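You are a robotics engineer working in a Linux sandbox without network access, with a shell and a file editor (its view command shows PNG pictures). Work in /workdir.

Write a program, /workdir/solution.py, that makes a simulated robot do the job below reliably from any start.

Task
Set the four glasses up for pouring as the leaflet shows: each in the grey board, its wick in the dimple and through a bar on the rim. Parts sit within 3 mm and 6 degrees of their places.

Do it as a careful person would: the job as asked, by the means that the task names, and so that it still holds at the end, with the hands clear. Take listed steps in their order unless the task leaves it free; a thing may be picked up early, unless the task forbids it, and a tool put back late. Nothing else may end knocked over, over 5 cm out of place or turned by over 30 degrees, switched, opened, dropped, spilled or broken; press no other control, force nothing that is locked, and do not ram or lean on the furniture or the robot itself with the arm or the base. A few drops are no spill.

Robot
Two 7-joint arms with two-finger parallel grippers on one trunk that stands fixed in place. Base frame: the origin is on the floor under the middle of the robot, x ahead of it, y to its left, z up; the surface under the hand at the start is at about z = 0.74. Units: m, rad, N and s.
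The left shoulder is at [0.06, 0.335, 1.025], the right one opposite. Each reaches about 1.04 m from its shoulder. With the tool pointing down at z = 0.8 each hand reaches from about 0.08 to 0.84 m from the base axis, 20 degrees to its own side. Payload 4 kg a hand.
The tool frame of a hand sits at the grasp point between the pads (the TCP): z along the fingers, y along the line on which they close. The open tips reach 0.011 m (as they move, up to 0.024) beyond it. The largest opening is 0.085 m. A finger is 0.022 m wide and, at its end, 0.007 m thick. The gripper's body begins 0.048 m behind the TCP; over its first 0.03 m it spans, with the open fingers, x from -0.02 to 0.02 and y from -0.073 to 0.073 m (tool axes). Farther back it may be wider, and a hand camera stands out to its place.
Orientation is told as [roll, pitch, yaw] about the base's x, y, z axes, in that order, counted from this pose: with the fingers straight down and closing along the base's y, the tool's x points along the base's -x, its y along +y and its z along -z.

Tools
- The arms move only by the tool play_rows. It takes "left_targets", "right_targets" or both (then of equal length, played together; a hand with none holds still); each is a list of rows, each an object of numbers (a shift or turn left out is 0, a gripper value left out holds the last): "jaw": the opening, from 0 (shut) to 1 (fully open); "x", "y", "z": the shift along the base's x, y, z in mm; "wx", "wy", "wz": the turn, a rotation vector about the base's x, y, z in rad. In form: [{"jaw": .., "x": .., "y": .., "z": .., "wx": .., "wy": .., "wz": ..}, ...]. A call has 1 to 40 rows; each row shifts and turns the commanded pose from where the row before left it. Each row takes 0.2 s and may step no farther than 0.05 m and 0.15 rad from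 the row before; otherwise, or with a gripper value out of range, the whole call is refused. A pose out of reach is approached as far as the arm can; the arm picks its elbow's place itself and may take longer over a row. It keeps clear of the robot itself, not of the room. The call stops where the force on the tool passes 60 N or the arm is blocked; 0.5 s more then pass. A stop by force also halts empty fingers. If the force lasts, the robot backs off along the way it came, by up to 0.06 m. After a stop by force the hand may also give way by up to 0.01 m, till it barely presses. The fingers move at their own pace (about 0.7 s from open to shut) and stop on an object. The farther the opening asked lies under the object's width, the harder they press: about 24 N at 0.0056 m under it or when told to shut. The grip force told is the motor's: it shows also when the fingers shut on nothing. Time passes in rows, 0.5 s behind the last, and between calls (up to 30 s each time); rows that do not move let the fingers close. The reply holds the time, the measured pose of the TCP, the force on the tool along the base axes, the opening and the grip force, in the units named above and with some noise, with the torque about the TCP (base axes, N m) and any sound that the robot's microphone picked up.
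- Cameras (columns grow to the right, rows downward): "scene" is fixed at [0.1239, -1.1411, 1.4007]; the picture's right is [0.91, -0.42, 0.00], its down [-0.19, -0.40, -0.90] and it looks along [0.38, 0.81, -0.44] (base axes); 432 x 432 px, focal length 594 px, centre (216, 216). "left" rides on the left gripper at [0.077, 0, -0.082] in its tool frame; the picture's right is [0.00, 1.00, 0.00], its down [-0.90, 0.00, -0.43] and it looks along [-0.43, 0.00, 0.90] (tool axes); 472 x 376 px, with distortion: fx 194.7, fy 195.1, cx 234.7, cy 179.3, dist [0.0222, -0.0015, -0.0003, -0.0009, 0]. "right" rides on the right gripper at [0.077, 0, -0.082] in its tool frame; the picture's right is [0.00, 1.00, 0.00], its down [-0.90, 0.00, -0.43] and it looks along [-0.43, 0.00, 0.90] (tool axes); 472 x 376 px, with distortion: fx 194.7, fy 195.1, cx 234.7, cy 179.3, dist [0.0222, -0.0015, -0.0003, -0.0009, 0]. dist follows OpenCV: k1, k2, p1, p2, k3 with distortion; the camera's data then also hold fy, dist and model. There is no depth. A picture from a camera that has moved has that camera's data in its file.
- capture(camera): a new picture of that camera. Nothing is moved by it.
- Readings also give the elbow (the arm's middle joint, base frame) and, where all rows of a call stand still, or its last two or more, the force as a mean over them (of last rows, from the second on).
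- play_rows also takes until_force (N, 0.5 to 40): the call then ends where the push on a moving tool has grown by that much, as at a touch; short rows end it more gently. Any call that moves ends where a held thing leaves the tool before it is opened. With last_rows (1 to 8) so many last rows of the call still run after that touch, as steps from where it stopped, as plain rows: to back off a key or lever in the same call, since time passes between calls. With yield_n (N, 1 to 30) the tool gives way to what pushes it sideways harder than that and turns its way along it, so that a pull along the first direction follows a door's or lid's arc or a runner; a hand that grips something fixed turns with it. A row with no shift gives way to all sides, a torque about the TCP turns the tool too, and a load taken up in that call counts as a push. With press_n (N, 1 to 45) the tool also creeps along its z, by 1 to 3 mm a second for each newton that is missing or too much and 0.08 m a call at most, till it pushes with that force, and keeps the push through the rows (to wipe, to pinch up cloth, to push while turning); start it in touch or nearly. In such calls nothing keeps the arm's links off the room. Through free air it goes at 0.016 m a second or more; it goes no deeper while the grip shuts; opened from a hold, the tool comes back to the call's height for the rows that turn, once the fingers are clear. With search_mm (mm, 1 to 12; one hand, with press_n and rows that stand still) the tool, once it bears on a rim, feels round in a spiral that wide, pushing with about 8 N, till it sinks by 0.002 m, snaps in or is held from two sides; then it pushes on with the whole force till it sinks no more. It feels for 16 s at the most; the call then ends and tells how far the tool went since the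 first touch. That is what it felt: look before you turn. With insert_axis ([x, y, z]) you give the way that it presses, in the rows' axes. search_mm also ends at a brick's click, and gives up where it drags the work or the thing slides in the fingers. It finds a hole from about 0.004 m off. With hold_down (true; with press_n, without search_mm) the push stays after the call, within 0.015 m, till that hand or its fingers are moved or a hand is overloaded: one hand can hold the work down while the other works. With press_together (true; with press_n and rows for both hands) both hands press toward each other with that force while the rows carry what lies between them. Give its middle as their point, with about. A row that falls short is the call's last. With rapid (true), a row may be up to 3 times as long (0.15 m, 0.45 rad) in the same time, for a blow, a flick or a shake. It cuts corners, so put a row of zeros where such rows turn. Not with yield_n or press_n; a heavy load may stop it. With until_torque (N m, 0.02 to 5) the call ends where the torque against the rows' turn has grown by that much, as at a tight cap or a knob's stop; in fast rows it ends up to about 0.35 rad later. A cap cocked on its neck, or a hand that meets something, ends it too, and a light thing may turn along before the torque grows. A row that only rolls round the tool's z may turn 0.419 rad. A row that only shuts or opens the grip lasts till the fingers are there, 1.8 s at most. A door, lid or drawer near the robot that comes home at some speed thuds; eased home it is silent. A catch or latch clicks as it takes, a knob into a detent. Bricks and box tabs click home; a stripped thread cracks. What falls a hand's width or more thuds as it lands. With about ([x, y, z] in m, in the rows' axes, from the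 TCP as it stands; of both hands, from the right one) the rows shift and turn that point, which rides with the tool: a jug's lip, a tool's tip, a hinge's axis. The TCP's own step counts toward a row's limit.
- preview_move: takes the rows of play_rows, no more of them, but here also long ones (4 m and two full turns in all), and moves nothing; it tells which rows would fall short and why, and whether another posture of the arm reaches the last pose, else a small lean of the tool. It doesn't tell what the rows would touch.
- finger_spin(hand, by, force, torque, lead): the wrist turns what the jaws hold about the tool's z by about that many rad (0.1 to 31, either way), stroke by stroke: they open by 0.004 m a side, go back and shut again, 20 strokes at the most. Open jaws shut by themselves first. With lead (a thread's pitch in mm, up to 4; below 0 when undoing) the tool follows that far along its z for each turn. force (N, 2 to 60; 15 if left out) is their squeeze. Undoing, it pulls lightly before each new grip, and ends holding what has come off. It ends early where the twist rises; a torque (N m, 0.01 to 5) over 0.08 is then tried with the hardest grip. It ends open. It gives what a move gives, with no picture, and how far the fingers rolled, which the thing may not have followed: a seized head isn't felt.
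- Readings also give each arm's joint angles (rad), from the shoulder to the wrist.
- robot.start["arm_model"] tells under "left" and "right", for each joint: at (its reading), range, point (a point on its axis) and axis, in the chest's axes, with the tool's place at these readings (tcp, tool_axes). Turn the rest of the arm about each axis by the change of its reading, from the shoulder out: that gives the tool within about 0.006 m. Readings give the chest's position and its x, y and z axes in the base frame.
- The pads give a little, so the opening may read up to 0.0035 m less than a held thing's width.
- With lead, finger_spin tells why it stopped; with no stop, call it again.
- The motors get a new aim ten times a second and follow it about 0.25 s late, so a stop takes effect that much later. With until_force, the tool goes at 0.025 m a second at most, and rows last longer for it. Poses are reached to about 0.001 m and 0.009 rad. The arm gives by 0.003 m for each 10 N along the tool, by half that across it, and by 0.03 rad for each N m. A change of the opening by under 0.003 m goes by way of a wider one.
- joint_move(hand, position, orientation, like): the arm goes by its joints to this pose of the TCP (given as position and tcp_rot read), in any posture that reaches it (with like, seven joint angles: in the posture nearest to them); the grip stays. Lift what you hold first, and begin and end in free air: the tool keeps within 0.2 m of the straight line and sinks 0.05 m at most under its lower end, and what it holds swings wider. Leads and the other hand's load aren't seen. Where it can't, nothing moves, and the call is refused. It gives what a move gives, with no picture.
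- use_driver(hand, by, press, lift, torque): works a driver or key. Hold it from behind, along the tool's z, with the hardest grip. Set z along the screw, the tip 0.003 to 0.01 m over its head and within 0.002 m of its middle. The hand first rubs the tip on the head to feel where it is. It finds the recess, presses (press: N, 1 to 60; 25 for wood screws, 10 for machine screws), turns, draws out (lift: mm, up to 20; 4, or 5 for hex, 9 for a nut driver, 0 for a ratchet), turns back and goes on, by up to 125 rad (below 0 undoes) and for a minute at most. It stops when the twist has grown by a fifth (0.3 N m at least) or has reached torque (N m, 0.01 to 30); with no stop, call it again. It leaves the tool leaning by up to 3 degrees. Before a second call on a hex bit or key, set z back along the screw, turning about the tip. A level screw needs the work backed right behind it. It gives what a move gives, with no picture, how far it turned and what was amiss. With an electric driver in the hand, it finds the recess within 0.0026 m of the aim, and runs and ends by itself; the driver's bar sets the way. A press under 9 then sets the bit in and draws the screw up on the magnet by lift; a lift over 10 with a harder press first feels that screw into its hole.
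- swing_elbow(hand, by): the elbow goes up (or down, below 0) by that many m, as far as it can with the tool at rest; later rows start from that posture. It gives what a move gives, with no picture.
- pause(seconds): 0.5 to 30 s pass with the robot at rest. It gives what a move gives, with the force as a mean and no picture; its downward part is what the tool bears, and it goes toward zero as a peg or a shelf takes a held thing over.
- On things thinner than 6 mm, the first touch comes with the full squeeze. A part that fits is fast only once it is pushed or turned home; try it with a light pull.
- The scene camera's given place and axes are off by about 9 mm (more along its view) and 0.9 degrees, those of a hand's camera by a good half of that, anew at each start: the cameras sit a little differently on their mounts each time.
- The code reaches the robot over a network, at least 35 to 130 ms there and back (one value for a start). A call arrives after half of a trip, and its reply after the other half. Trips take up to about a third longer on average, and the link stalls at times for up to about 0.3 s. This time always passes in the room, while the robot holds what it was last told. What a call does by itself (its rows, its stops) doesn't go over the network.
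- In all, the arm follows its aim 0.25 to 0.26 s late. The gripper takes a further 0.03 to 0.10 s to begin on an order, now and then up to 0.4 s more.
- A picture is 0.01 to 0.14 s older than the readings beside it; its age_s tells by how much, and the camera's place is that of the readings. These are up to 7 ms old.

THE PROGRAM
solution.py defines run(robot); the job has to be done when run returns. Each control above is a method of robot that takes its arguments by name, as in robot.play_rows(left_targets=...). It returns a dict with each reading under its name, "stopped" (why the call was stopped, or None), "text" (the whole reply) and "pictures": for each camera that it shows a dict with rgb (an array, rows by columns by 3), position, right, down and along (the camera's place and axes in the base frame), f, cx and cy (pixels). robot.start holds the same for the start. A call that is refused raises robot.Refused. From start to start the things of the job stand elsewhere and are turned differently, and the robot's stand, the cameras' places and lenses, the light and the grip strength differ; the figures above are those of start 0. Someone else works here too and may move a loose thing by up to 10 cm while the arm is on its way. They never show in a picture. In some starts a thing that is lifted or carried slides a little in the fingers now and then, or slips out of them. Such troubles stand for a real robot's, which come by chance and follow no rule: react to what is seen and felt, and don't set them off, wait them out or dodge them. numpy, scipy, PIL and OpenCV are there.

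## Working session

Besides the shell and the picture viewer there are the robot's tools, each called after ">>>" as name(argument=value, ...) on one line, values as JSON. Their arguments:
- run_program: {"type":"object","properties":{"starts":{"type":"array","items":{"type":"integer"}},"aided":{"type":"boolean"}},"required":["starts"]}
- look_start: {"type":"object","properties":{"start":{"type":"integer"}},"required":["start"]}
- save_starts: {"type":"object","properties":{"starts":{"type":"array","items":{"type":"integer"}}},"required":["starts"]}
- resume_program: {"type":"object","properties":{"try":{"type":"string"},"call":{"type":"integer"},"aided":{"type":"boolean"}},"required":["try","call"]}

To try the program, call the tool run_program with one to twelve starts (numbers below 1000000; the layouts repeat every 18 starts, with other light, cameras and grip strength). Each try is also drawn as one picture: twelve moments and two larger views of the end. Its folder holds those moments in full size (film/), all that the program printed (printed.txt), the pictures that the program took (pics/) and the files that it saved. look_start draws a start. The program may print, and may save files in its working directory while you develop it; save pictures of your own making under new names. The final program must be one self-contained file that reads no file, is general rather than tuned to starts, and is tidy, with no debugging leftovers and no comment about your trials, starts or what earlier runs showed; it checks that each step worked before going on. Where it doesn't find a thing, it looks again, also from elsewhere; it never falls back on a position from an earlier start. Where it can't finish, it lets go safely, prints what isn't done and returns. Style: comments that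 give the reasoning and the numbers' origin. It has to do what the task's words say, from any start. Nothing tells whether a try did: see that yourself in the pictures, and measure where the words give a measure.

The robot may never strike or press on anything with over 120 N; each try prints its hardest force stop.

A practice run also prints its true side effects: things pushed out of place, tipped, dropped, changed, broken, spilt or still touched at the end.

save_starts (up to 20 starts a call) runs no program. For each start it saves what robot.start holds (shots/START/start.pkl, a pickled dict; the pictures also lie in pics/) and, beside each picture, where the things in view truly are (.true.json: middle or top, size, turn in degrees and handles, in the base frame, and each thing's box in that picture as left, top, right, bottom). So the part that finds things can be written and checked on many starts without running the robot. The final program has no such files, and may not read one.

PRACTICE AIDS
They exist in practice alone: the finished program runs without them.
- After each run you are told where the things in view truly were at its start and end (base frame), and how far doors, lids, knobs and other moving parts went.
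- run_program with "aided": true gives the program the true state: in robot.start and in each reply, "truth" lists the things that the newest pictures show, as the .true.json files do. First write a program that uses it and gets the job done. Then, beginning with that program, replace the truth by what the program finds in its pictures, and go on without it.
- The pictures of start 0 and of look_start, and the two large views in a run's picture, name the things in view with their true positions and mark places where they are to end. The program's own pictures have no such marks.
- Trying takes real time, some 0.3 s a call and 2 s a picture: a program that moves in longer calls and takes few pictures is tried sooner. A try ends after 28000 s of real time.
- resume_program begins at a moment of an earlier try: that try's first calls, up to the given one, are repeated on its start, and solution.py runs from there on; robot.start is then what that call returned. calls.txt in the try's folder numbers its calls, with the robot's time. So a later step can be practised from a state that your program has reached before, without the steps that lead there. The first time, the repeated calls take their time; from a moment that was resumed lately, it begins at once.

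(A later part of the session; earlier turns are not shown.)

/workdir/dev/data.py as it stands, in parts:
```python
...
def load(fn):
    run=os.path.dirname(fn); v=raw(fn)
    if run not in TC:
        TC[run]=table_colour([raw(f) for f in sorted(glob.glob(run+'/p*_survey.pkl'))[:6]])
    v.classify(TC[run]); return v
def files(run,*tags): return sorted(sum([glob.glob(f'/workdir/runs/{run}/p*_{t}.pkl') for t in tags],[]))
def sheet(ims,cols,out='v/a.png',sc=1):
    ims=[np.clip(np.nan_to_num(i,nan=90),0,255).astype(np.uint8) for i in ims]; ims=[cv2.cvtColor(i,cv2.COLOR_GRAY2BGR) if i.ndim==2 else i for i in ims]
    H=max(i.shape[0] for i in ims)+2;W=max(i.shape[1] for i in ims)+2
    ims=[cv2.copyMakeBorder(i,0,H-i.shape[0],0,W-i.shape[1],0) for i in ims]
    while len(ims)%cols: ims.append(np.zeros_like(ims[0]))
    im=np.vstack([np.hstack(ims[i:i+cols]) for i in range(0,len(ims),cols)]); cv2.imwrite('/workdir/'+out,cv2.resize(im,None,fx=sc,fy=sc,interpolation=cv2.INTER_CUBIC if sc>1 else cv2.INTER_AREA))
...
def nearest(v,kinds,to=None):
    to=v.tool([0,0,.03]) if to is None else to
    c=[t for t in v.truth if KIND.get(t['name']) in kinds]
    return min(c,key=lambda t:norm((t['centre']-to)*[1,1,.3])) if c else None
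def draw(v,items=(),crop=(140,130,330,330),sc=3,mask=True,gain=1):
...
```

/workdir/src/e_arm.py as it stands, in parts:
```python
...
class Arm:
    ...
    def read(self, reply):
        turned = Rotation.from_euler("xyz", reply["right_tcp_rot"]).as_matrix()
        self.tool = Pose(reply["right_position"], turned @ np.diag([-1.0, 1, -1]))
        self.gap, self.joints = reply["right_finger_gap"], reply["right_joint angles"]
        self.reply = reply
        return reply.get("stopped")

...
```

```bash
cd /workdir; cat src/f_job.py
```

```text
CAMERA = np.array([0.077, 0, -0.082])


class Grasp:
    def __init__(self, tool, width, opening):
        self.tool, self.width, self.opening = tool, width, opening


def grasp_at(point, pad, azimuth, lean, width, opening):
    """The grasp that puts the tool's point pad on the part's point."""
    R = attitude(azimuth * DEG, lean * DEG)
    return Grasp(Pose(np.array(point) - R @ pad, R), width, opening)


def grasps(thing):
    if thing.kind in ORDER:
        return [grasp_at([0, 0, 0.044], [0, 0, 0.008], azimuth, lean, GLASS[0], 0.075)
                for azimuth in range(0, 360, 15) for lean in (15, 25, 35, 45, 55)]
    if thing.kind == "wick":
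        return [grasp_at([0, 0, 0.081], [0.004, 0, 0.012], azimuth, 15, WICK[0], 0.03) for azimuth in range(0, 360, 15)]
    found = []
    for azimuth, lean in itertools.product((0, 90, 180, 270), (15, 25, 35)):
        width, behind, height = (BAR[0], 0.006, 0.004) if azimuth % 180 else (BAR[1], 0.009, 0.0065)
        corner = turn(UP * azimuth * DEG) @ [-behind, 0, height]
        found.append(grasp_at(corner, [-0.011, 0, fingertip(width)], azimuth, lean, width, width + 0.016))
    return found


def strain(tool, points, relief):
    """How awkward a pose of the hand is; infinite where it is out of reach or would touch something."""
    azimuth, lean, roll = angles(tool.R) / DEG
    if stretch(tool.shifted(UP * 0.06)) > REACH or not -100 < azimuth < 200 or abs(roll) > 30:
        return np.inf
    for margin in (0.018, 0.012, 0.008, 0.004):
        if relief.lift(tool(points), margin) < -0.002:
            return (0.018 - margin) * 1000 + 0.03 * abs(azimuth) + 0.2 * abs(lean - 15) + 0.2 * abs(roll)
    return np.inf


class Slot:
    def __init__(self, along, kind):
        self.along, self.kind = along, kind
        self.glass = self.wick = self.bar = None


class Job:
    def __init__(self, robot):
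        self.arm = Arm(robot)
        self.board = None
        self.fixtures, self.loose = [], []
        self.slots = [Slot(along, kind) for along, kind in zip(SOCKETS, ORDER)]
        self.held = self.in_hand = self.grasp = None

    def things(self, *but):
        placed = [thing for slot in self.slots for thing in (slot.glass, slot.wick, slot.bar) if thing]
        return [thing for thing in self.fixtures + self.loose + placed if thing not in but]

    def socket(self, slot):
        return self.board.pose @ Pose([-slot.along, 0, SOCKET_FLOOR])

    # Looking

    def look_from(self, eye, azimuth=0, lean=25):
        R = attitude(azimuth * DEG, lean * DEG)
        self.travel(Pose(eye - R @ CAMERA, R))
        return self.arm.look()

    def survey(self):
        arm = self.arm
        arm.grip(0.085)
        arm.go_home()
        views = []
        for x, y in ((0.46, -0.45), (0.46, -0.19), (0.46, 0.07), (0.68, 0.06), (0.68, -0.19), (0.68, -0.45)):
            arm.move(Pose([x, y, HOME.p[2]], HOME.R))
            views.append(arm.look())
        if arm.table_colour is None:
            arm.table_colour = table_colour(views)
            for view in views:
                view.classify(arm.table_colour)
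        first = self.board is None
        self.find_fixtures(views)
        if first:
            self.calibrate_camera(views)
            self.find_fixtures(views)
        self.board.pose, _ = fit(views, "board", self.board.pose, [0.008, 0.008, 0, 0, 0, 0.04])
        self.find_parts(views)

    def find_fixtures(self, views):
        bare, grey = bare_table(views), mosaic(views, "board", TABLE + BOARD[2])
        self.inland = table_top(bare)
        boards = matches(grey, self.inland > 0, "board", np.arange(-180, 0, 3) * DEG, 0.5)
        if not boards:
            raise Trouble("the board does not show")
        self.board = Thing("board", boards[0][0])
        leaflets = matches((1 - bare) * (1 - grey), CELLS[..., 0] > 0.6, "leaflet", np.arange(-136, -44, 2) * DEG, 0.7)
        rests = matches(mosaic(views, "wood", TABLE + REST[2]), self.inland > 0, "rest", np.arange(-180, 0, 4) * DEG, 0.5)
        self.fixtures = [self.board] + [Thing("leaflet", pose) for pose, _ in leaflets[:1]]
        self.fixtures += [Thing("rest", fit(views, "rest", pose, [0.004, 0.004, 0, 0, 0, 0.05])[0]) for pose, _ in rests[:1]]

    def calibrate_camera(self, views):
        self.loose = []
        close = []
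        for azimuth, lean, along, height in ((0, 20, 0, 0.24), (-60, 10, -0.06, 0.27), (0, 5, 0.04, 0.25), (80, 10, 0, 0.26), (120, -5, -0.04, 0.27), (40, 25, 0.05, 0.25)):
            eye, R = self.board.pose([-along, 0, height]), attitude(azimuth * DEG, lean * DEG)
            if stretch(Pose(eye - R @ CAMERA, R)) < REACH:
                close.append(self.look_from(eye, azimuth, lean))
        self.arm.mount, self.board.pose = calibrate(views + close, self.board.pose)
        for view in views:
            view.remount(self.arm.mount)

    def find_parts(self, views):
        taken = Relief(self.fixtures)
        self.loose = []
        for kind in ("amber", "frosted"):
            allowed = (self.inland > 0.01) & (taken.within(0.014) == np.float32(TABLE))
            for pose, score in matches(mosaic(views, kind, TABLE + 0.035), allowed, kind, [0], 0.35)[:3]:
                near = sorted(views, key=lambda view: norm(view.camera.p - pose.p))[:3]
                pose, quality = fit(near, kind, pose, [0.015, 0.015, 0, 0, 0, 0])
                self.note("glass", kind, pose, score, quality)
                if quality > 0.25:
                    self.loose.append(Thing(kind, pose))
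        allowed = (self.inland > -0.04) & (taken.within(0.004) == np.float32(TABLE))
        for pose, score in matches(mosaic(views, "wood", TABLE + BAR[2]), allowed, "bar", np.arange(0, 180, 7.5) * DEG, 0.5)[:4]:
            pose, quality = fit(views, "bar", pose, [0.004, 0.004, 0, 0, 0, 0.1])
            self.note("bar", "bar", pose, score, quality)
            self.loose.append(Thing("bar", pose))
        for rest in (thing for thing in self.fixtures if thing.kind == "rest"):
            for along in POCKETS:
                guess = Pose(rest.pose([-along, 0, POCKET_FLOOR]))
                near = sorted(views, key=lambda view: norm(view.camera.p - guess.p))[:2]
                pose, quality = fit(near, "wick", guess, [0.003, 0.003, 0, 0, 0, 0])
                self.note("wick", "wick", pose, 0, quality)
                if quality > 0.2:
                    self.loose.append(Thing("wick", pose))

    def note(self, *args):
        pass

    def inspect(self, slot):
        """Finds out what stands in a socket."""
        socket = self.socket(slot)
        views = [self.look_from(socket.p + [0.03, side, 0.235], lean=15) for side in (0.045, -0.045)]
        pose, quality = fit(views, slot.kind, socket, [0.004, 0.004, 0, 0, 0, 0])
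        self.note("inspect", slot.kind, pose, 0, quality)
        slot.glass = Thing(slot.kind, pose) if quality > 0.3 else None
        slot.wick = slot.bar = None
        if not slot.glass:
            return
        stem, quality = fit(views, "wick", Pose(pose(UP * DIMPLE_FLOOR)), [0, 0, 0, 0.45, 0.45, 0], model=stem_probes)
        self.note("inspect", "wick", stem, 0, quality)
        slot.wick = Thing("wick", stem) if quality > 0.3 else None
        seat, quality = fit(views, "bar", self.bar_seat(slot), [0.006, 0.006, 0, 0, 0, 0.2])
        self.note("inspect", "bar", seat, 0, quality)
        slot.bar = Thing("bar", seat) if quality > 0.4 else None

    def bar_seat(self, slot):
        return Pose(slot.glass.pose(UP * (GLASS[2] - BAR_FEET)), self.board.pose.R @ turn(UP * np.pi / 2))

    # Moving

    def travel(self, goal, gap=None):
        """Goes to goal, or to as low above it as is safe, on the way that keeps the load lowest."""
        arm = self.arm
        relief, points = Relief(self.things(self.held)), hand_points(max(gap or 0, arm.gap))
        if self.held:
            points = np.vstack([points] + [self.in_hand(piece) for piece in self.held.pieces()])
        margin, headroom = (0.014, 0.008) if self.held else (0.02, 0.02)
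        ways = []
        across = np.cross(UP, goal.p - arm.tool.p) / (norm((goal.p - arm.tool.p)[:2]) + 0.02)
        for share, aside in [(0.5, 0)] + list(itertools.product((0.3, 0.8), (-0.12, -0.06, 0.06, 0.12)) if self.held else []):
            first, last = angles(arm.tool.R), angles(goal.R)
            via = Pose(arm.tool.p + (goal.p - arm.tool.p) * share + across * aside, attitude(*(first + (last - first) * share)))
            way = [arm.tool] + course(arm.tool, via, 0.015) + course(via, goal, 0.015)
            heights = np.array([pose.p[2] + max(0, relief.lift(pose(points), margin) + headroom) for pose in way])
            heights = ndimage.maximum_filter1d(heights - [pose.p[2] for pose in way], 3) + [pose.p[2] for pose in way]
            heights = np.minimum(np.maximum.accumulate(heights), np.maximum.accumulate(heights[::-1])[::-1])
            way = [Pose([*pose.p[:2], height], pose.R) for pose, height in zip(way, heights)]
            inland = min(self.inland[tuple(cell_of(pose.p))] for pose in way[1:-1])
            if aside == 0 or (inland > 0.02 and max(map(stretch, way)) < REACH):
                ways.append((heights.mean() + 0.2 * abs(aside), way))
        way = min(ways, key=lambda entry: entry[0])[1]
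        arm.move(*way, gap=gap)
        if norm(arm.tool.p - way[-1].p) > 0.006:
            arm.move(way[-1])
            if norm(arm.tool.p - way[-1].p) > 0.008:
                raise Trouble("the arm fell short of its goal")
        self.check_hold()

    def check_hold(self):
        if self.held and not -0.0035 < self.arm.gap - self.grasp.width < 0.002 or self.held and self.arm.gap < 0.0015:
            self.held = None
            raise Trouble("the part has left the fingers")

    def plan(self, thing, goals, *beside):
        """The easiest pair of a grasp and a goal."""
        relief, best = Relief(self.things(thing, *beside)), (np.inf, None, None)
        shapes = {}
        options = []
        for grasp in grasps(thing):
            points = shapes.setdefault(grasp.width, hand_points(grasp.opening)) if grasp.width not in shapes else shapes[grasp.width]
            options.append((strain(thing.pose @ grasp.tool, points, relief), grasp))
        for cost, grasp in sorted(options, key=lambda option: option[0]):
            if cost >= best[0]:
                break
            for goal in goals:
                total = cost + strain(goal @ grasp.tool, shapes[grasp.width], relief)
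                if total < best[0]:
                    best = (total, grasp, goal)
        return best

    def refind(self, thing):
        """Measures a part anew from where the hand stands, and tells how far it has moved."""
        span = 0.008 if thing.kind == "wick" else 0.012
        pose, quality = fit([self.arm.look()], thing.kind, thing.pose, [span, span, 0, 0, 0, 0.2 * (thing.kind == "bar")])
        self.note("refind", thing.kind, pose, 0, quality)
        if quality < 0.4:
            raise Trouble(f"the {thing.kind} is not where it was")
        moved, thing.pose = norm(pose.p - thing.pose.p), pose
        return moved

    def pick(self, thing, grasp):
        arm = self.arm
        self.travel((thing.pose @ grasp.tool).shifted(UP * 0.06), gap=grasp.opening)
        if self.refind(thing) > 0.004 and self.refind(thing) > 0.0015:
            raise Trouble(f"the {thing.kind} is being moved")
        target = thing.pose @ grasp.tool
        arm.move(Pose([*target.p[:2], arm.tool.p[2]], target.R))
        if arm.move(target.shifted(UP * 0.002), touch=5):
            raise Trouble("the fingers met something")
        if self.refind(thing) > 0.004:
            raise Trouble(f"the {thing.kind} is being moved")
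        arm.steer(np.zeros(3), (thing.pose @ grasp.tool).p, 0.0006)
        arm.grip(0)
        self.held, self.grasp = thing, grasp
        planned = grasp.tool.inverse()
        self.in_hand = Pose(arm.tool.inverse()(thing.pose.p) * [1, 0, 1] + planned.p * Y, planned.R)
        self.check_hold()
        arm.move(arm.tool.shifted(UP * 0.012))
        self.check_hold()

    def carry(self, pose):
        self.travel(pose @ self.in_hand.inverse())

    def measure_held(self, view):
        kind = self.held.kind
        guess = view.tool @ self.in_hand
        if kind == "wick":
            pose, quality = fit([view], kind, guess, [0.008, 0.004, 0, 0, 0, 0], held=True)
        else:
            pose, quality = fit([view], kind, guess, [0.008, 0.001, 0.008, 0, 0, 0], held=True)
        self.note("held", kind, pose, norm(pose.p - guess.p), quality)
        if quality < 0.35:
            raise Trouble(f"the {kind} has shifted in the fingers")
        self.in_hand = view.tool.inverse() @ pose

    def bring(self, pose, tolerance):
        """Brings the held part's foot to pose, straight from where it is."""
        self.arm.steer(self.in_hand.p, pose.p, tolerance)
        self.check_hold()

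    def lower(self, height, force, step=0.003):
        """Lowers the held part till it touches, at most to 3 mm under height; tells how far above that it stands."""
        foot = self.arm.tool(self.in_hand.p)[2]
        self.arm.move(self.arm.tool.shifted(UP * (height - 0.003 - foot)), step=step, touch=force)
        self.check_hold()
        return self.arm.tool(self.in_hand.p)[2] - height

    def release(self, gap):
        arm = self.arm
        self.held.pose = arm.tool @ self.in_hand
        arm.grip(gap)
        thing, self.held = self.held, None
        arm.move(arm.tool.shifted(UP * 0.055))
        return thing

    def fetch(self, kind, goals, *beside):
        """Picks up the loose part of that kind that is easiest to bring to one of the goals; returns that goal."""
        plans = [(*self.plan(thing, goals, *beside), thing) for thing in self.loose if thing.kind == kind]
        if not plans:
            raise Trouble(f"no loose {kind} shows")
        cost, grasp, goal, thing = min(plans, key=lambda plan: plan[0] + 10 * norm(plan[3].pose.p - goals[0].p))
        self.note("plan", kind, thing.pose, cost, 0)
        if grasp is None:
            raise Trouble(f"no {kind} can be reached")
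        self.pick(thing, grasp)
        self.loose.remove(thing)
        return goal

    # The three steps

    def seat_glass(self, slot):
        socket = self.socket(slot)
        goal = self.fetch(slot.kind, [Pose(socket.p, turn(UP * yaw * DEG)) for yaw in range(0, 360, 15)])
        depth = BOARD[2] - SOCKET_FLOOR
        self.carry(goal.shifted(UP * (depth + 0.01)))
        for _ in range(4):
            view = self.arm.look()
            self.measure_held(view)
            pose, quality = fit([view], "board", self.board.pose, [0.006, 0.006, 0, 0, 0, 0.02])
            self.note("board", "board", pose, 0, quality)
            if quality < 0.2:
                raise Trouble("the board is not where it was")
            self.board.pose = pose
            socket = self.socket(slot)
            self.bring(socket.shifted(UP * (depth + 0.003)), 0.0005)
            left = self.lower(socket.p[2], 6)
            self.note("down", slot.kind, self.arm.tool @ self.in_hand, left, 0)
            if left < 0.003:
                slot.glass = self.release(0.062)
                return
            self.bring(socket.shifted(UP * (depth + 0.008)), 0.002)
        raise Trouble("the glass does not enter its socket")

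    def stand_wick(self, slot):
        dimple = slot.glass.pose(UP * DIMPLE_FLOOR)
        goal = self.fetch("wick", [Pose(dimple, turn(UP * yaw * DEG)) for yaw in range(0, 360, 15)])
        aside = self.board.pose.R @ X * 0.04 * np.sign(slot.along)
        self.carry(goal.shifted(aside + [-0.014, 0, 0.066]))
        view = self.arm.look()
        self.measure_held(view)
        self.locate_glass(slot, view)
        dimple = Pose(slot.glass.pose(UP * DIMPLE_FLOOR))
        self.arm.move(self.arm.tool.shifted((dimple.p - self.arm.tool(self.in_hand.p)) * [1, 1, 0]))
        self.arm.move(self.arm.tool.shifted(dimple.p + UP * 0.008 - self.arm.tool(self.in_hand.p)), touch=3)
        for shift in np.vstack([np.zeros(3), circle(6) * 0.0011]):
            self.bring(dimple.shifted(shift + UP * (DIMPLE_DEPTH + 0.0015)), 0.0003)
            left = self.lower(dimple.p[2], 2, step=0.001)
            self.note("down", "wick", self.arm.tool @ self.in_hand, left, 0)
            if left < 0.0008:
                slot.wick = self.release(0.02)
                return
            self.arm.move(self.arm.tool.shifted(UP * 0.002))
        raise Trouble("the tab does not find the dimple")

    def locate_glass(self, slot, view):
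        pose, quality = fit([view], slot.kind, slot.glass.pose, [0.005, 0.005, 0, 0, 0, 0])
        self.note("rim", slot.kind, pose, 0, quality)
        if quality < 0.3:
            raise Trouble("the glass is not where it was")
        slot.glass.pose = Pose([*pose.p[:2], TABLE + SOCKET_FLOOR])

    def lay_bar(self, slot):
        seat = self.bar_seat(slot)
        goal = self.fetch("bar", [seat, seat @ Pose(R=turn(UP * np.pi))], slot.wick, slot.glass)
        top = DIMPLE_FLOOR + WICK[2] - GLASS[2]
        aside = self.board.pose.R @ X * 0.03 * np.sign(slot.along)
        self.carry(goal.shifted(aside + UP * (top + 0.015)))
        view = self.arm.look()
        self.measure_held(view)
        self.locate_glass(slot, view)
        seat = self.bar_seat(slot)
        self.bring(seat.shifted(UP * (top + 0.015)), 0.002)
        self.bring(seat.shifted(UP * (top + 0.003)), 0.0005)
        for height in (0.025, 0.009):
            if self.arm.move(self.arm.tool.shifted(seat.p + UP * height - self.arm.tool(self.in_hand.p)), step=0.003, touch=2.5):
                raise Trouble("the bar does not slide down the wick")
        self.bring(seat.shifted(UP * 0.008), 0.0005)
        left = self.lower(seat.p[2], 3, step=0.002)
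        self.note("down", "bar", self.arm.tool @ self.in_hand, left, 0)
        if left > 0.0025:
            raise Trouble("the bar does not settle on the rim")
        slot.bar = self.release(self.grasp.width + 0.007)

    def next_step(self):
        for part, step in (("glass", self.seat_glass), ("wick", self.stand_wick), ("bar", self.lay_bar)):
            for slot in self.slots:
                if getattr(slot, part) is None:
                    return step, slot
        return None, None

    def work(self):
        known = False
        for _ in range(5):
            try:
                if not known:
                    self.survey()
                while True:
                    step, slot = self.next_step()
                    if step is None:
                        return
                    step(slot)
                    self.inspect(slot)
            except Trouble as trouble:
                print("Trouble:", trouble)
                self.note("trouble", str(trouble), self.arm.tool, 0, 0)
                if self.held:
                    return
                self.arm.move(self.arm.tool.shifted(UP * 0.05))


def run(robot):
    park_left(robot)
    job = Job(robot)
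    job.work()
    job.arm.go_home()
```

```bash
cd /workdir; ls runs/008_start6 | head -60 | tr '\n' ' '; echo; grep "^N" runs/008_start6/log.txt | cut -c1-170 | tail -30; tail -22 runs/008_start6/log.txt | cut -c1-200
```

```text
calls.txt film film.png log.txt p001_survey.pkl p002_survey.pkl p003_survey.pkl p004_survey.pkl p005_survey.pkl p006_survey.pkl p007_calibrate_camera.pkl p008_calibrate_camera.pkl p009_calibrate_camera.pkl p010_calibrate_camera.pkl p011_calibrate_camera.pkl p012_refind.pkl p013_refind.pkl p014_seat_glass.pkl p015_inspect.pkl p016_inspect.pkl p017_refind.pkl p018_refind.pkl p019_seat_glass.pkl p020_inspect.pkl p021_inspect.pkl p022_refind.pkl p023_refind.pkl p024_seat_glass.pkl pics printed.txt solution.py 
N bar bar [ 610.2 -445.2  740. ] tilt 0.0 a=0.9388 q=0.70 err [ 0.2 -0.2  0.5] ttilt 0 tz 0.74 dyaw 0.4
N bar bar [ 728.8 -411.5  740. ] tilt 0.0 a=0.9385 q=0.69 err [-0.2  0.5  0.5] ttilt 0 tz 0.74 dyaw -0.7
N bar bar [ 530.5 -389.4  740. ] tilt 0.0 a=0.9132 q=0.69 err [ 0.5 -0.4  0.5] ttilt 0 tz 0.74 dyaw 0.6
N wick wick [ 619.8 -190.7  748. ] tilt 0.0 a=0.0000 q=0.42 err [-0.2  0.3  0.5] ttilt 0 tz 0.748
N wick wick [ 609.8 -231.9  748. ] tilt 0.0 a=0.0000 q=0.41 err [-0.2  0.1  0.5] ttilt 0 tz 0.748
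N wick wick [ 601.1 -271.9  748. ] tilt 0.0 a=0.0000 q=0.46 err [0.1 1.1 0.5] ttilt 0 tz 0.748
N wick wick [ 591.3 -312.8  748. ] tilt 0.0 a=0.0000 q=0.50 err [-0.7  1.2  0.5] ttilt 0 tz 0.748
N plan amber [569.6 138.8 740. ] tilt 0.0 a=0.0000 q=0.00 err [ 0.6 -1.2  0. ] ttilt 0 tz 0.74
N refind amber [569.5 140.1 740. ] tilt 0.0 a=0.0000 q=0.76 err [0.5 0.1 0. ] ttilt 0 tz 0.74
N refind amber [570.1 140.3 740. ] tilt 0.0 a=0.0000 q=0.72 err [1.1 0.3 0. ] ttilt 0 tz 0.74
N held amber [730.4 -52.  774.2] tilt 0.4 a=0.0007 q=0.75 err [ 1.2  0.  -0.8] ttilt 1 tz 0.774
N board board [ 730.5 -170.4  740. ] tilt 0.0 a=0.0000 q=0.45 err [ 0.5 -0.4  0.5] ttilt 0 tz 0.74 dyaw -0.1
N down amber [731.2 -49.8 751.6] tilt 0.2 a=-0.0004 q=0.00 err [  2.1   2.3 -23.4] ttilt 1 tz 0.774
N inspect amber [730.4 -49.9 752. ] tilt 0.0 a=0.0000 q=0.77 err [ 0.4 -0.9  0. ] ttilt 0 tz 0.752
N inspect wick [730.4 -49.9 756. ] tilt 4.6 a=0.0000 q=0.10 err [112.5 144.3   8.3] ttilt 0 tz 0.748
N inspect bar [731.4 -49.4 804. ] tilt 0.0 a=0.0000 q=0.05 err [-115.6  296.6   64.5] ttilt 0 tz 0.74 dyaw 79.4
N plan frosted [590.8 -28.6 740. ] tilt 0.0 a=1.3500 q=0.00 err [-1.2 -0.6  0. ] ttilt 0 tz 0.74
N refind frosted [592.7 -29.4 740. ] tilt 0.0 a=0.0000 q=0.70 err [ 0.7 -1.4  0. ] ttilt 0 tz 0.74
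N refind frosted [592.1 -29.1 740. ] tilt 0.0 a=0.0000 q=0.72 err [ 0.1 -1.1  0. ] ttilt 0 tz 0.74
N held frosted [ 729.  -130.9  775.5] tilt 0.1 a=0.0011 q=0.76 err [-0.  -1.  -0.5] ttilt 0 tz 0.776
N board board [ 730.2 -170.5  740. ] tilt 0.0 a=0.0000 q=0.41 err [ 0.2 -0.5  0.5] ttilt 0 tz 0.74 dyaw -0.1
N down frosted [ 729.7 -130.7  751.5] tilt 0.2 a=-0.0005 q=0.00 err [  0.7  -0.8 -24.5] ttilt 0 tz 0.776
N inspect frosted [ 728.9 -130.7  752. ] tilt 0.0 a=0.0000 q=0.70 err [-0.1 -0.7  0. ] ttilt 0 tz 0.752
N inspect wick [ 728.9 -130.7  756. ] tilt 14.4 a=0.0000 q=0.13 err [115.5  50.5   7. ] ttilt 0 tz 0.748
N inspect bar [ 720.2 -132.1  804. ] tilt 0.0 a=0.0000 q=0.11 err [-126.8  213.9   64.5] ttilt 0 tz 0.74 dyaw 79.9
N plan frosted [689.5  96.8 740. ] tilt 0.0 a=1.3500 q=0.00 err [-0.5 -0.2  0. ] ttilt 0 tz 0.74
N refind frosted [691.  97. 740.] tilt 0.0 a=0.0000 q=0.72 err [ 1. -0.  0.] ttilt 0 tz 0.74
N refind frosted [690.4  96.6 740. ] tilt 0.0 a=0.0000 q=0.74 err [ 0.4 -0.4  0. ] ttilt 0 tz 0.74
N held frosted [ 730.3 -209.9  773.1] tilt 0.2 a=0.0022 q=0.24 err [ 0.4  0.2 14.1] ttilt 1 tz 0.759
N trouble the frosted has shifted in the fingers [ 729.  -210.9  827.1] tilt 165.2 a=0.0000 q=0.00 
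N plan frosted [689.5  96.8 740. ] tilt 0.0 a=1.3500 q=0.00 err [-0.5 -0.2  0. ] ttilt 0 tz 0.74
   #98 play_ n=21 t=143.0 [686.5  96.  850.9] [ 0.1 14.8 -0.1] gap=75.2 F=[0.0, -0.4, -0.6] J=[ 0.6  1.2 -0.3  0.6  0.4  1.2 -0.8] 
 pic 22 refind call 100
N refind frosted [691.  97. 740.] tilt 0.0 a=0.0000 q=0.72 err [ 1. -0.  0.] ttilt 0 tz 0.74
   #101 play_ n=1 t=144.9 [689.2  97.1 851.9] [ 0.  15.   0.4] gap=75.2 F=[0.0, -0.4, 0.4] J=[ 0.6  1.2 -0.3  0.6  0.4  1.2 -0.8] 
   #102 play_ n=2 t=147.8 [689.1  97.5 793.6] [-0.1 15.2 -0.2] gap=75.2 F=[-0.1, 0.5, 0.2] J=[ 0.6  1.2 -0.3  0.6  0.5  1.1 -0.8] 
 pic 23 refind call 105
N refind frosted [690.4  96.6 740. ] tilt 0.0 a=0.0000 q=0.74 err [ 0.4 -0.4  0. ] ttilt 0 tz 0.74
   #106 play_ n=1 t=150.8 [688.2  95.9 791.1] [-0.1 15.2 -0.2] gap=75.2 F=[-0.5, -0.5, 0.0] J=[ 0.6  1.2 -0.3  0.6  0.5  1.1 -0.8] 
   #107 play_ n=1 t=151.5 [688.3  97.2 792.3] [-0.1 15.2 -0.2] gap=75.2 F=[-0.2, 0.7, 0.2] J=[ 0.6  1.2 -0.3  0.6  0.5  1.1 -0.8] 
   #108 play_ n=1 t=152.3 [688.2  95.8 790.8] [-0.1 15.2 -0.2] gap=75.2 F=[0.6, 0.0, 0.1] J=[ 0.6  1.2 -0.3  0.6  0.5  1.1 -0.8] 
   #109 play_ n=1 t=153.0 [687.6  97.5 791.6] [-0.1 15.2 -0.2] gap=75.2 F=[-0.3, 0.8, -0.6] J=[ 0.6  1.2 -0.3  0.6  0.5  1.1 -0.8] 
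   #110 play_ n=1 t=153.8 [688.2  95.8 791.6] [-0.1 15.2 -0.2] gap=75.2 F=[-0.6, -0.3, -1.3] J=[ 0.6  1.2 -0.3  0.6  0.5  1.1 -0.8] 
   #111 play_ n=1 t=154.5 [688.7  97.2 792. ] [-0.1 15.2 -0.2] gap=75.2 F=[0.4, -0.5, 0.4] J=[ 0.6  1.2 -0.3  0.6  0.5  1.1 -0.8] 
   #112 play_ n=1 t=156.2 [688.6  97.2 791.9] [-0.1 15.2 -0.1] gap=49.8 F=[-0.5, 0.4, 0.1] J=[ 0.6  1.2 -0.3  0.6  0.4  1.1 -0.8] 
   #113 play_ n=1 t=156.9 [688.9  97.  804. ] [-0.1 15.2 -0.1] gap=49.9 F=[0.5, -0.1, -0.9] J=[ 0.6  1.2 -0.3  0.6  0.4  1.1 -0.8] 
   #114 play_ n=30 t=163.5 [ 729.2 -211.2  827.5] [45.  14.8 -0. ] gap=48.7 F=[-1.4, -0.2, -1.0] J=[-0.2  1.  -0.7  1.1  0.5  0.9  0.4] 
 pic 24 seat_glass call 116
N held frosted [ 730.3 -209.9  773.1] tilt 0.2 a=0.0022 q=0.24 err [ 0.4  0.2 14.1] ttilt 1 tz 0.759
N trouble the frosted has shifted in the fingers [ 729.  -210.9  827.1] tilt 165.2 a=0.0000 q=0.00 
   #117 play_ n=13 t=167.8 [ 461.2 -249.8 1028.3] [-0.1 24.8  0. ] gap=48.7 F=[-0.3, -0.2, -1.0] J=[-0.4  0.  -0.7  2.   0.2  0.7 -0.4] 
cpu 12.894481084
```

```bash
cd /workdir; grep "^N" runs/008_start2/log.txt | cut -c1-150 | tail -75; tail -22 runs/008_start2/log.txt | cut -c1-200
```

```text
N down frosted [ 630.2 -259.1  751.5] tilt 0.2 a=-0.0005 q=0.00 err [ -0.8   0.8 -22.5] ttilt 0 tz 0.774
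N inspect frosted [ 629.9 -259.4  752. ] tilt 0.0 a=0.0000 q=0.70 err [-0.1  0.6  0. ] ttilt 0 tz 0.752
N inspect wick [ 629.9 -259.4  756. ] tilt 12.6 a=0.0000 q=0.13 err [135.4 -10.3   7.4] ttilt 0 tz 0.748
N inspect bar [ 622.  -252.7  804. ] tilt 0.0 a=0.0000 q=0.12 err [92.  83.3 64.5] ttilt 0 tz 0.74 dyaw -80.7
N plan amber [526.5  66.8 740. ] tilt 0.0 a=1.3500 q=0.00 err [ 0.5 -0.2  0. ] ttilt 0 tz 0.74
N refind amber [526.   67.8 740. ] tilt 0.0 a=0.0000 q=0.76 err [0.  0.8 0. ] ttilt 0 tz 0.74
N refind amber [526.1  67.7 740. ] tilt 0.0 a=0.0000 q=0.72 err [0.1 0.7 0. ] ttilt 0 tz 0.74
N held amber [ 629.5 -338.5  772.8] tilt 0.1 a=0.0009 q=0.75 err [ 0.5  0.6 -1.2] ttilt 0 tz 0.773
N board board [ 629.9 -220.1  740. ] tilt 0.0 a=0.0000 q=0.46 err [-0.1 -0.1  0.5] ttilt 0 tz 0.74 dyaw 0.1
N down amber [ 629.6 -340.2  751.4] tilt 0.1 a=-0.0006 q=0.00 err [  0.6  -1.1 -22.6] ttilt 0 tz 0.773
N inspect amber [ 629.6 -339.9  752. ] tilt 0.0 a=0.0000 q=0.75 err [0.6 1.1 0. ] ttilt 0 tz 0.752
N inspect wick [ 629.6 -339.9  756. ] tilt 13.2 a=0.0000 q=0.18 err [ 135.1 -107.6    7.2] ttilt 0 tz 0.748
N inspect bar [ 620.2 -340.7  804. ] tilt 0.0 a=0.0000 q=0.16 err [90.2 -4.7 64.5] ttilt 0 tz 0.74 dyaw -66.0
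N plan wick [ 457.6 -122.   748. ] tilt 0.0 a=0.9000 q=0.00 err [0.6 1.  0.5] ttilt 0 tz 0.748
N refind wick [ 456.9 -121.8  748. ] tilt 0.0 a=0.0000 q=0.68 err [-0.1  1.2  0.5] ttilt 0 tz 0.748
N refind wick [ 457.1 -121.7  748. ] tilt 0.0 a=0.0000 q=0.70 err [0.1 1.3 0.5] ttilt 0 tz 0.748
N held wick [ 616.8 -139.8  824.1] tilt 0.4 a=0.0005 q=0.37 err [0.1 0.4 0.6] ttilt 0 tz 0.824
N rim amber [629.4 -99.2 752. ] tilt 0.0 a=0.0000 q=0.76 err [0.4 0.8 0. ] ttilt 0 tz 0.752
N down wick [629.6 -99.3 756.1] tilt 0.4 a=0.0001 q=0.00 err [ 12.9  40.9 -67.4] ttilt 0 tz 0.824
N inspect amber [629.4 -99.1 752. ] tilt 0.0 a=0.0000 q=0.76 err [0.4 0.9 0. ] ttilt 0 tz 0.752
N inspect wick [629.4 -99.1 756. ] tilt 0.5 a=0.0000 q=0.40 err [-0.3  0.6  0.5] ttilt 0 tz 0.756
N inspect bar [630.1 -99.4 804. ] tilt 0.0 a=0.0000 q=0.09 err [100.1 236.6  64.5] ttilt 0 tz 0.74 dyaw -73.3
N plan wick [ 472.3 -160.8  748. ] tilt 0.0 a=0.9000 q=0.00 err [0.3 1.2 0.5] ttilt 0 tz 0.748
N refind wick [ 472.1 -161.3  748. ] tilt 0.0 a=0.0000 q=0.69 err [0.1 0.7 0.5] ttilt 0 tz 0.748
N refind wick [ 471.8 -161.1  748. ] tilt 0.0 a=0.0000 q=0.70 err [-0.2  0.9  0.5] ttilt 0 tz 0.748
N held wick [ 614.3 -220.3  823.5] tilt 0.2 a=0.0006 q=0.38 err [ 0.4 -0.2 -0. ] ttilt 0 tz 0.823
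N rim frosted [ 629.  -179.6  752. ] tilt 0.0 a=0.0000 q=0.69 err [-0.   0.4  0. ] ttilt 0 tz 0.752
N down wick [ 629.3 -178.6  758.1] tilt 0.2 a=0.0021 q=0.00 err [ -0.6 -78.7   2.6] ttilt 0 tz 0.756
N down wick [ 630.2 -180.8  756.1] tilt 0.2 a=0.0001 q=0.00 err [ 16.3  39.1 -67.4] ttilt 0 tz 0.823
N inspect frosted [ 629.5 -180.1  752. ] tilt 0.0 a=0.0000 q=0.69 err [-0.5  0.9  0. ] ttilt 0 tz 0.752
N inspect wick [ 629.5 -180.1  756. ] tilt 0.9 a=0.0000 q=0.56 err [-0.8 -0.1  0.5] ttilt 0 tz 0.756
N inspect bar [ 621.3 -179.8  804. ] tilt 0.0 a=0.0000 q=0.13 err [ 91.3 156.2  64.5] ttilt 0 tz 0.74 dyaw -72.4
N plan wick [ 487.3 -200.5  748. ] tilt 0.0 a=0.9000 q=0.00 err [1.3 0.5 0.5] ttilt 0 tz 0.748
N refind wick [ 486.7 -200.6  748. ] tilt 0.0 a=0.0000 q=0.69 err [0.7 0.4 0.5] ttilt 0 tz 0.748
N refind wick [ 486.7 -200.5  748. ] tilt 0.0 a=0.0000 q=0.70 err [0.7 0.5 0.5] ttilt 0 tz 0.748
N held wick [ 615.5 -219.3  823.2] tilt 0.2 a=0.0006 q=0.37 err [-0.5  0.9 -0.3] ttilt 0 tz 0.823
N rim frosted [ 629.1 -259.8  752. ] tilt 0.0 a=0.0000 q=0.73 err [-0.9  0.2  0. ] ttilt 0 tz 0.752
N down wick [ 629.4 -259.7  755.8] tilt 0.2 a=-0.0002 q=0.00 err [ 13.4 -39.5 -67.7] ttilt 0 tz 0.823
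N inspect frosted [ 629.6 -259.1  752. ] tilt 0.0 a=0.0000 q=0.68 err [-0.4  0.9  0. ] ttilt 0 tz 0.752
N inspect wick [ 629.6 -259.1  756. ] tilt 0.7 a=0.0000 q=0.57 err [0.  0.5 0.5] ttilt 0 tz 0.756
N inspect bar [ 621.3 -259.7  804. ] tilt 0.0 a=0.0000 q=0.12 err [91.3 76.3 64.5] ttilt 0 tz 0.74 dyaw -68.7
N plan wick [ 501.3 -240.1  748. ] tilt 0.0 a=0.0000 q=0.00 err [0.3 0.9 0.5] ttilt 0 tz 0.748
N refind wick [ 501.3 -239.9  748. ] tilt 0.0 a=0.0000 q=0.64 err [0.3 1.1 0.5] ttilt 0 tz 0.748
N refind wick [ 500.9 -240.1  748. ] tilt 0.0 a=0.0000 q=0.67 err [-0.1  0.9  0.5] ttilt 0 tz 0.748
N held wick [ 616.  -299.3  824.3] tilt 0.2 a=0.0010 q=0.37 err [-0.2  0.6  0.8] ttilt 0 tz 0.824
N rim amber [ 629.8 -340.3  752. ] tilt 0.0 a=0.0000 q=0.75 err [0.8 0.7 0. ] ttilt 0 tz 0.752
N down wick [ 630.4 -340.   756.5] tilt 0.5 a=0.0005 q=0.00 err [ 14.3 -39.6 -67. ] ttilt 0 tz 0.824
N inspect amber [ 630.3 -339.9  752. ] tilt 0.0 a=0.0000 q=0.75 err [0.3 1.1 0. ] ttilt 0 tz 0.752
N inspect wick [ 630.3 -339.9  756. ] tilt 0.8 a=0.0000 q=0.39 err [0.2 0.4 0.5] ttilt 0 tz 0.756
N inspect bar [ 631.8 -338.1  804. ] tilt 0.0 a=0.0000 q=0.09 err [101.8  -2.1  64.5] ttilt 0 tz 0.74 dyaw -68.9
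N plan bar [ 600.8 -469.2  740. ] tilt 0.0 a=0.6526 q=0.00 err [-0.2  0.8  0.5] ttilt 0 tz 0.74 dyaw -0.6
N refind bar [ 601.1 -470.1  740. ] tilt 0.0 a=0.0000 q=0.68 err [ 0.1 -0.1  0.5] ttilt 0 tz 0.74 dyaw -0.6
N refind bar [ 601.1 -470.   740. ] tilt 0.0 a=0.0000 q=0.60 err [ 0.1 -0.   0.5] ttilt 0 tz 0.74 dyaw -0.5
N held bar [ 633.1 -128.8  862.8] tilt 0.1 a=0.0022 q=0.58 err [1.1 0.1 1.3] ttilt 0 tz 0.861 dyaw 0.1
N rim amber [629.6 -98.5 752. ] tilt 0.0 a=0.0000 q=0.46 err [0.6 1.5 0. ] ttilt 0 tz 0.752
N down bar [629.6 -98.7 805.3] tilt 0.1 a=0.0013 q=0.00 err [ -2.4  30.2 -56.2] ttilt 0 tz 0.861 dyaw 0.1
N inspect amber [629.3 -99.4 752. ] tilt 0.0 a=0.0000 q=0.57 err [0.3 0.6 0. ] ttilt 0 tz 0.752
N inspect wick [629.3 -99.4 756. ] tilt 12.3 a=0.0000 q=0.30 err [ 6.6  7.6 -1.6] ttilt 0 tz 0.756
N inspect bar [628.5 -98.5 804. ] tilt 0.0 a=0.0000 q=0.66 err [-0.5  0.5  0.5] ttilt 0 tz 0.804 dyaw -0.1
N plan bar [ 719.5 -485.2  740. ] tilt 0.0 a=1.5097 q=0.00 err [-0.5  1.8  0.5] ttilt 0 tz 0.74 dyaw 1.2
N refind bar [ 719.9 -485.8  740. ] tilt 0.0 a=0.0000 q=0.68 err [-0.1  1.2  0.5] ttilt 0 tz 0.74 dyaw 0.3
N refind bar [ 720.5 -485.7  740. ] tilt 0.0 a=0.0000 q=0.58 err [0.5 1.3 0.5] ttilt 0 tz 0.74 dyaw 0.0
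N held bar [ 630.1 -210.4  856.7] tilt 0.4 a=0.0027 q=0.47 err [ 1.1  0.6 -2.8] ttilt 1 tz 0.859 dyaw 0.2
N rim frosted [ 629.  -180.8  752. ] tilt 0.0 a=0.0000 q=0.41 err [-1.   0.2  0. ] ttilt 0 tz 0.752
N down bar [ 628.8 -179.4  803.2] tilt 0.6 a=-0.0008 q=0.00 err [ -0.3  31.5 -56.3] ttilt 1 tz 0.859 dyaw -0.0
N inspect frosted [ 629.6 -179.7  752. ] tilt 0.0 a=0.0000 q=0.59 err [0.6 0.3 0. ] ttilt 0 tz 0.752
N inspect wick [ 629.6 -179.7  756. ] tilt 3.0 a=0.0000 q=0.31 err [2.1 0.2 0.4] ttilt 0 tz 0.756
N inspect bar [ 628.7 -179.9  804. ] tilt 0.0 a=0.0000 q=0.67 err [-0.3  0.1  0.5] ttilt 0 tz 0.804 dyaw -0.3
N plan bar [ 629.3 -544.7  740. ] tilt 0.0 a=1.1194 q=0.00 err [0.3 1.3 0.5] ttilt 0 tz 0.74 dyaw 0.2
N refind bar [ 629.5 -545.5  740. ] tilt 0.0 a=0.0000 q=0.65 err [0.5 0.5 0.5] ttilt 0 tz 0.74 dyaw -0.2
N refind bar [ 629.5 -545.5  740. ] tilt 0.0 a=0.0000 q=0.59 err [0.5 0.5 0.5] ttilt 0 tz 0.74 dyaw -0.4
N held bar [ 631.1 -229.6  867. ] tilt 0.2 a=0.0032 q=0.48 err [1.1 0.4 3.5] ttilt 0 tz 0.864 dyaw 0.1
N rim frosted [ 629.3 -259.3  752. ] tilt 0.0 a=0.0000 q=0.47 err [-0.7  0.7  0. ] ttilt 0 tz 0.752
N down bar [ 630.1 -259.8  807.3] tilt 0.1 a=0.0033 q=0.00 err [  0.1 -29.8 -56.2] ttilt 0 tz 0.864 dyaw 0.1
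N trouble the bar does not settle on the rim [ 624.5 -259.8  836. ] tilt 165.1 a=0.0000 q=0.00 
   #348 play_ n=1 t=460.0 [ 626.  -548.8  771.8] [36.7 15.1 -0.1] gap=18.2 F=[0.3, -0.2, 0.0] J=[-0.9  1.1 -0.9  1.4  0.8  0.9  0.6] 
   #349 play_ n=1 t=460.8 [ 625.8 -548.4  784.5] [36.7 15.1 -0.1] gap=18.2 F=[0.5, -0.4, 0.2] J=[-0.9  1.1 -1.   1.4  0.8  0.9  0.6] 
   #350 play_ n=25 t=466.4 [ 625.5 -229.9  896.1] [ 0.1 14.9 -0.1] gap=18.2 F=[0.9, 0.0, 1.2] J=[-0.2  0.7 -0.7  1.6  0.7  0.9 -0.7] 
 pic 65 lay_bar call 352
N held bar [ 631.1 -229.6  867. ] tilt 0.2 a=0.0032 q=0.48 err [1.1 0.4 3.5] ttilt 0 tz 0.864 dyaw 0.1
N rim frosted [ 629.3 -259.3  752. ] tilt 0.0 a=0.0000 q=0.47 err [-0.7  0.7  0. ] ttilt 0 tz 0.752
   #353 play_ n=1 t=468.5 [ 624.3 -260.6  889. ] [ 0.1 14.8  0. ] gap=18.2 F=[-0.2, -0.8, 0.2] J=[-0.3  0.7 -0.7  1.6  0.7  0.8 -0.7] 
   #354 play_ n=1 t=469.3 [ 623.9 -258.4  876.4] [ 0.1 14.8  0. ] gap=18.2 F=[-0.5, 1.1, 0.7] J=[-0.3  0.7 -0.7  1.6  0.7  0.8 -0.7] 
   #355 play_ n=1 t=470.1 [ 623.2 -259.9  876.9] [ 0.1 14.8  0. ] gap=18.2 F=[-0.6, -0.4, -0.8] J=[-0.3  0.7 -0.7  1.6  0.7  0.8 -0.7] 
   #356 play_ n=1 t=470.9 [ 623.7 -258.9  876.8] [ 0.1 14.8  0. ] gap=18.2 F=[0.2, -0.6, -0.1] J=[-0.3  0.7 -0.7  1.6  0.7  0.8 -0.7] 
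   #357 play_ n=7 t=472.8 [ 623.6 -259.4  857.2] [ 0.1 14.8  0. ] gap=18.2 F=[0.2, 0.1, -0.2] J=[-0.3  0.8 -0.7  1.6  0.8  0.8 -0.7] 
   #358 play_ n=6 t=474.6 [ 623.9 -258.6  842.2] [ 0.1 14.8  0. ] gap=18.2 F=[-0.4, 0.2, -0.1] J=[-0.2  0.8 -0.6  1.6  0.8  0.7 -0.8] 
   #359 play_ n=1 t=475.4 [ 623.3 -259.4  839.9] [ 0.1 14.8  0. ] gap=18.2 F=[-0.8, -0.5, -0.4] J=[-0.2  0.8 -0.6  1.6  0.8  0.7 -0.8] 
   #360 play_ n=1 t=476.2 [ 624.1 -259.5  841.4] [ 0.1 14.8  0. ] gap=18.2 F=[0.5, -0.7, 0.2] J=[-0.2  0.8 -0.6  1.6  0.8  0.7 -0.8] 
   #361 play_ n=1 t=476.9 [ 624.1 -259.5  841.4] [ 0.1 14.8  0. ] gap=18.2 F=[0.3, 0.3, -0.1] J=[-0.2  0.8 -0.6  1.6  0.8  0.7 -0.8] 
   #362 play_ n=1 t=477.7 [ 623.  -259.   840.5] [ 0.1 14.8  0. ] gap=18.2 F=[-0.6, 0.3, -0.5] J=[-0.2  0.8 -0.6  1.6  0.8  0.7 -0.8] 
   #363 play_ n=1 t=478.5 [ 623.9 -259.6  840.3] [ 0.1 14.8  0. ] gap=18.2 F=[1.3, 0.2, -0.1] J=[-0.2  0.8 -0.6  1.6  0.8  0.7 -0.8] 
   #364 play_ n=6 t=480.0 [ 624.5 -259.8  836. ] [ 0.1 14.9  0. ] gap=18.2 F=[0.5, 0.4, -0.3] J=[-0.2  0.8 -0.6  1.6  0.8  0.7 -0.8] stopped in row 5 (right hand): the force on the tool changed by as 
N down bar [ 630.1 -259.8  807.3] tilt 0.1 a=0.0033 q=0.00 err [  0.1 -29.8 -56.2] ttilt 0 tz 0.864 dyaw 0.1
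N trouble the bar does not settle on the rim [ 624.5 -259.8  836. ] tilt 165.1 a=0.0000 q=0.00 
   #365 play_ n=10 t=482.7 [ 458.3 -251.2 1028.8] [-0.1 24.7  0. ] gap=18.2 F=[0.5, 0.4, -0.1] J=[-0.7  0.  -1.   2.   0.2  0.7 -0.4] 
cpu 19.625665418
```

```bash
cd /workdir; export OMP_NUM_THREADS=1; cat > /tmp/a.py <<'E'
exec(open('dev/data.py').read())
vs=[load(f) for f in files('008_start6','seat_glass')]+[load(files('008_start6','refind')[-1])]
sheet([draw(v,crop=(100,100,370,376),sc=2,mask=False) for v in vs],4)
for v in vs:
    t=nearest(v,('amber','frosted')); print(t, v.tool.p, v.gap)
E
python3 /tmp/a.py; grep -n "^11[2-6]\|^ *11[2-6]" runs/008_start6/calls.txt | cut -c1-300
```

```text
{'name': 'amber glass', 'centre': [0.729, -0.052, 0.804], 'size': [0.05, 0.049, 0.058], 'yaw': -23.0, 'tilt': 1, 'foot_top_z': [0.774, 0.833]} [ 0.73 -0.05  0.83] 0.0492
{'name': 'frosted glass', 'centre': [0.729, -0.13, 0.805], 'size': [0.05, 0.049, 0.058], 'yaw': -7.0, 'tilt': 0, 'foot_top_z': [0.776, 0.834]} [ 0.73 -0.13  0.83] 0.049
{'name': 'frosted glass', 'centre': [0.73, -0.21, 0.788], 'size': [0.05, 0.049, 0.058], 'yaw': -135.0, 'tilt': 1, 'foot_top_z': [0.759, 0.818]} [ 0.73 -0.21  0.83] 0.0487
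{'name': 'frosted glass', 'centre': [0.69, 0.097, 0.769], 'size': [0.05, 0.049, 0.058], 'yaw': 174.0, 'tilt': 0, 'foot_top_z': [0.74, 0.798]} [0.69 0.1  0.79] 0.0752
112:112 156.2 s play_rows
113:113 156.9 s play_rows
114:114 163.5 s play_rows
115:115 164.6 s pause
116:116 164.6 s capture
```

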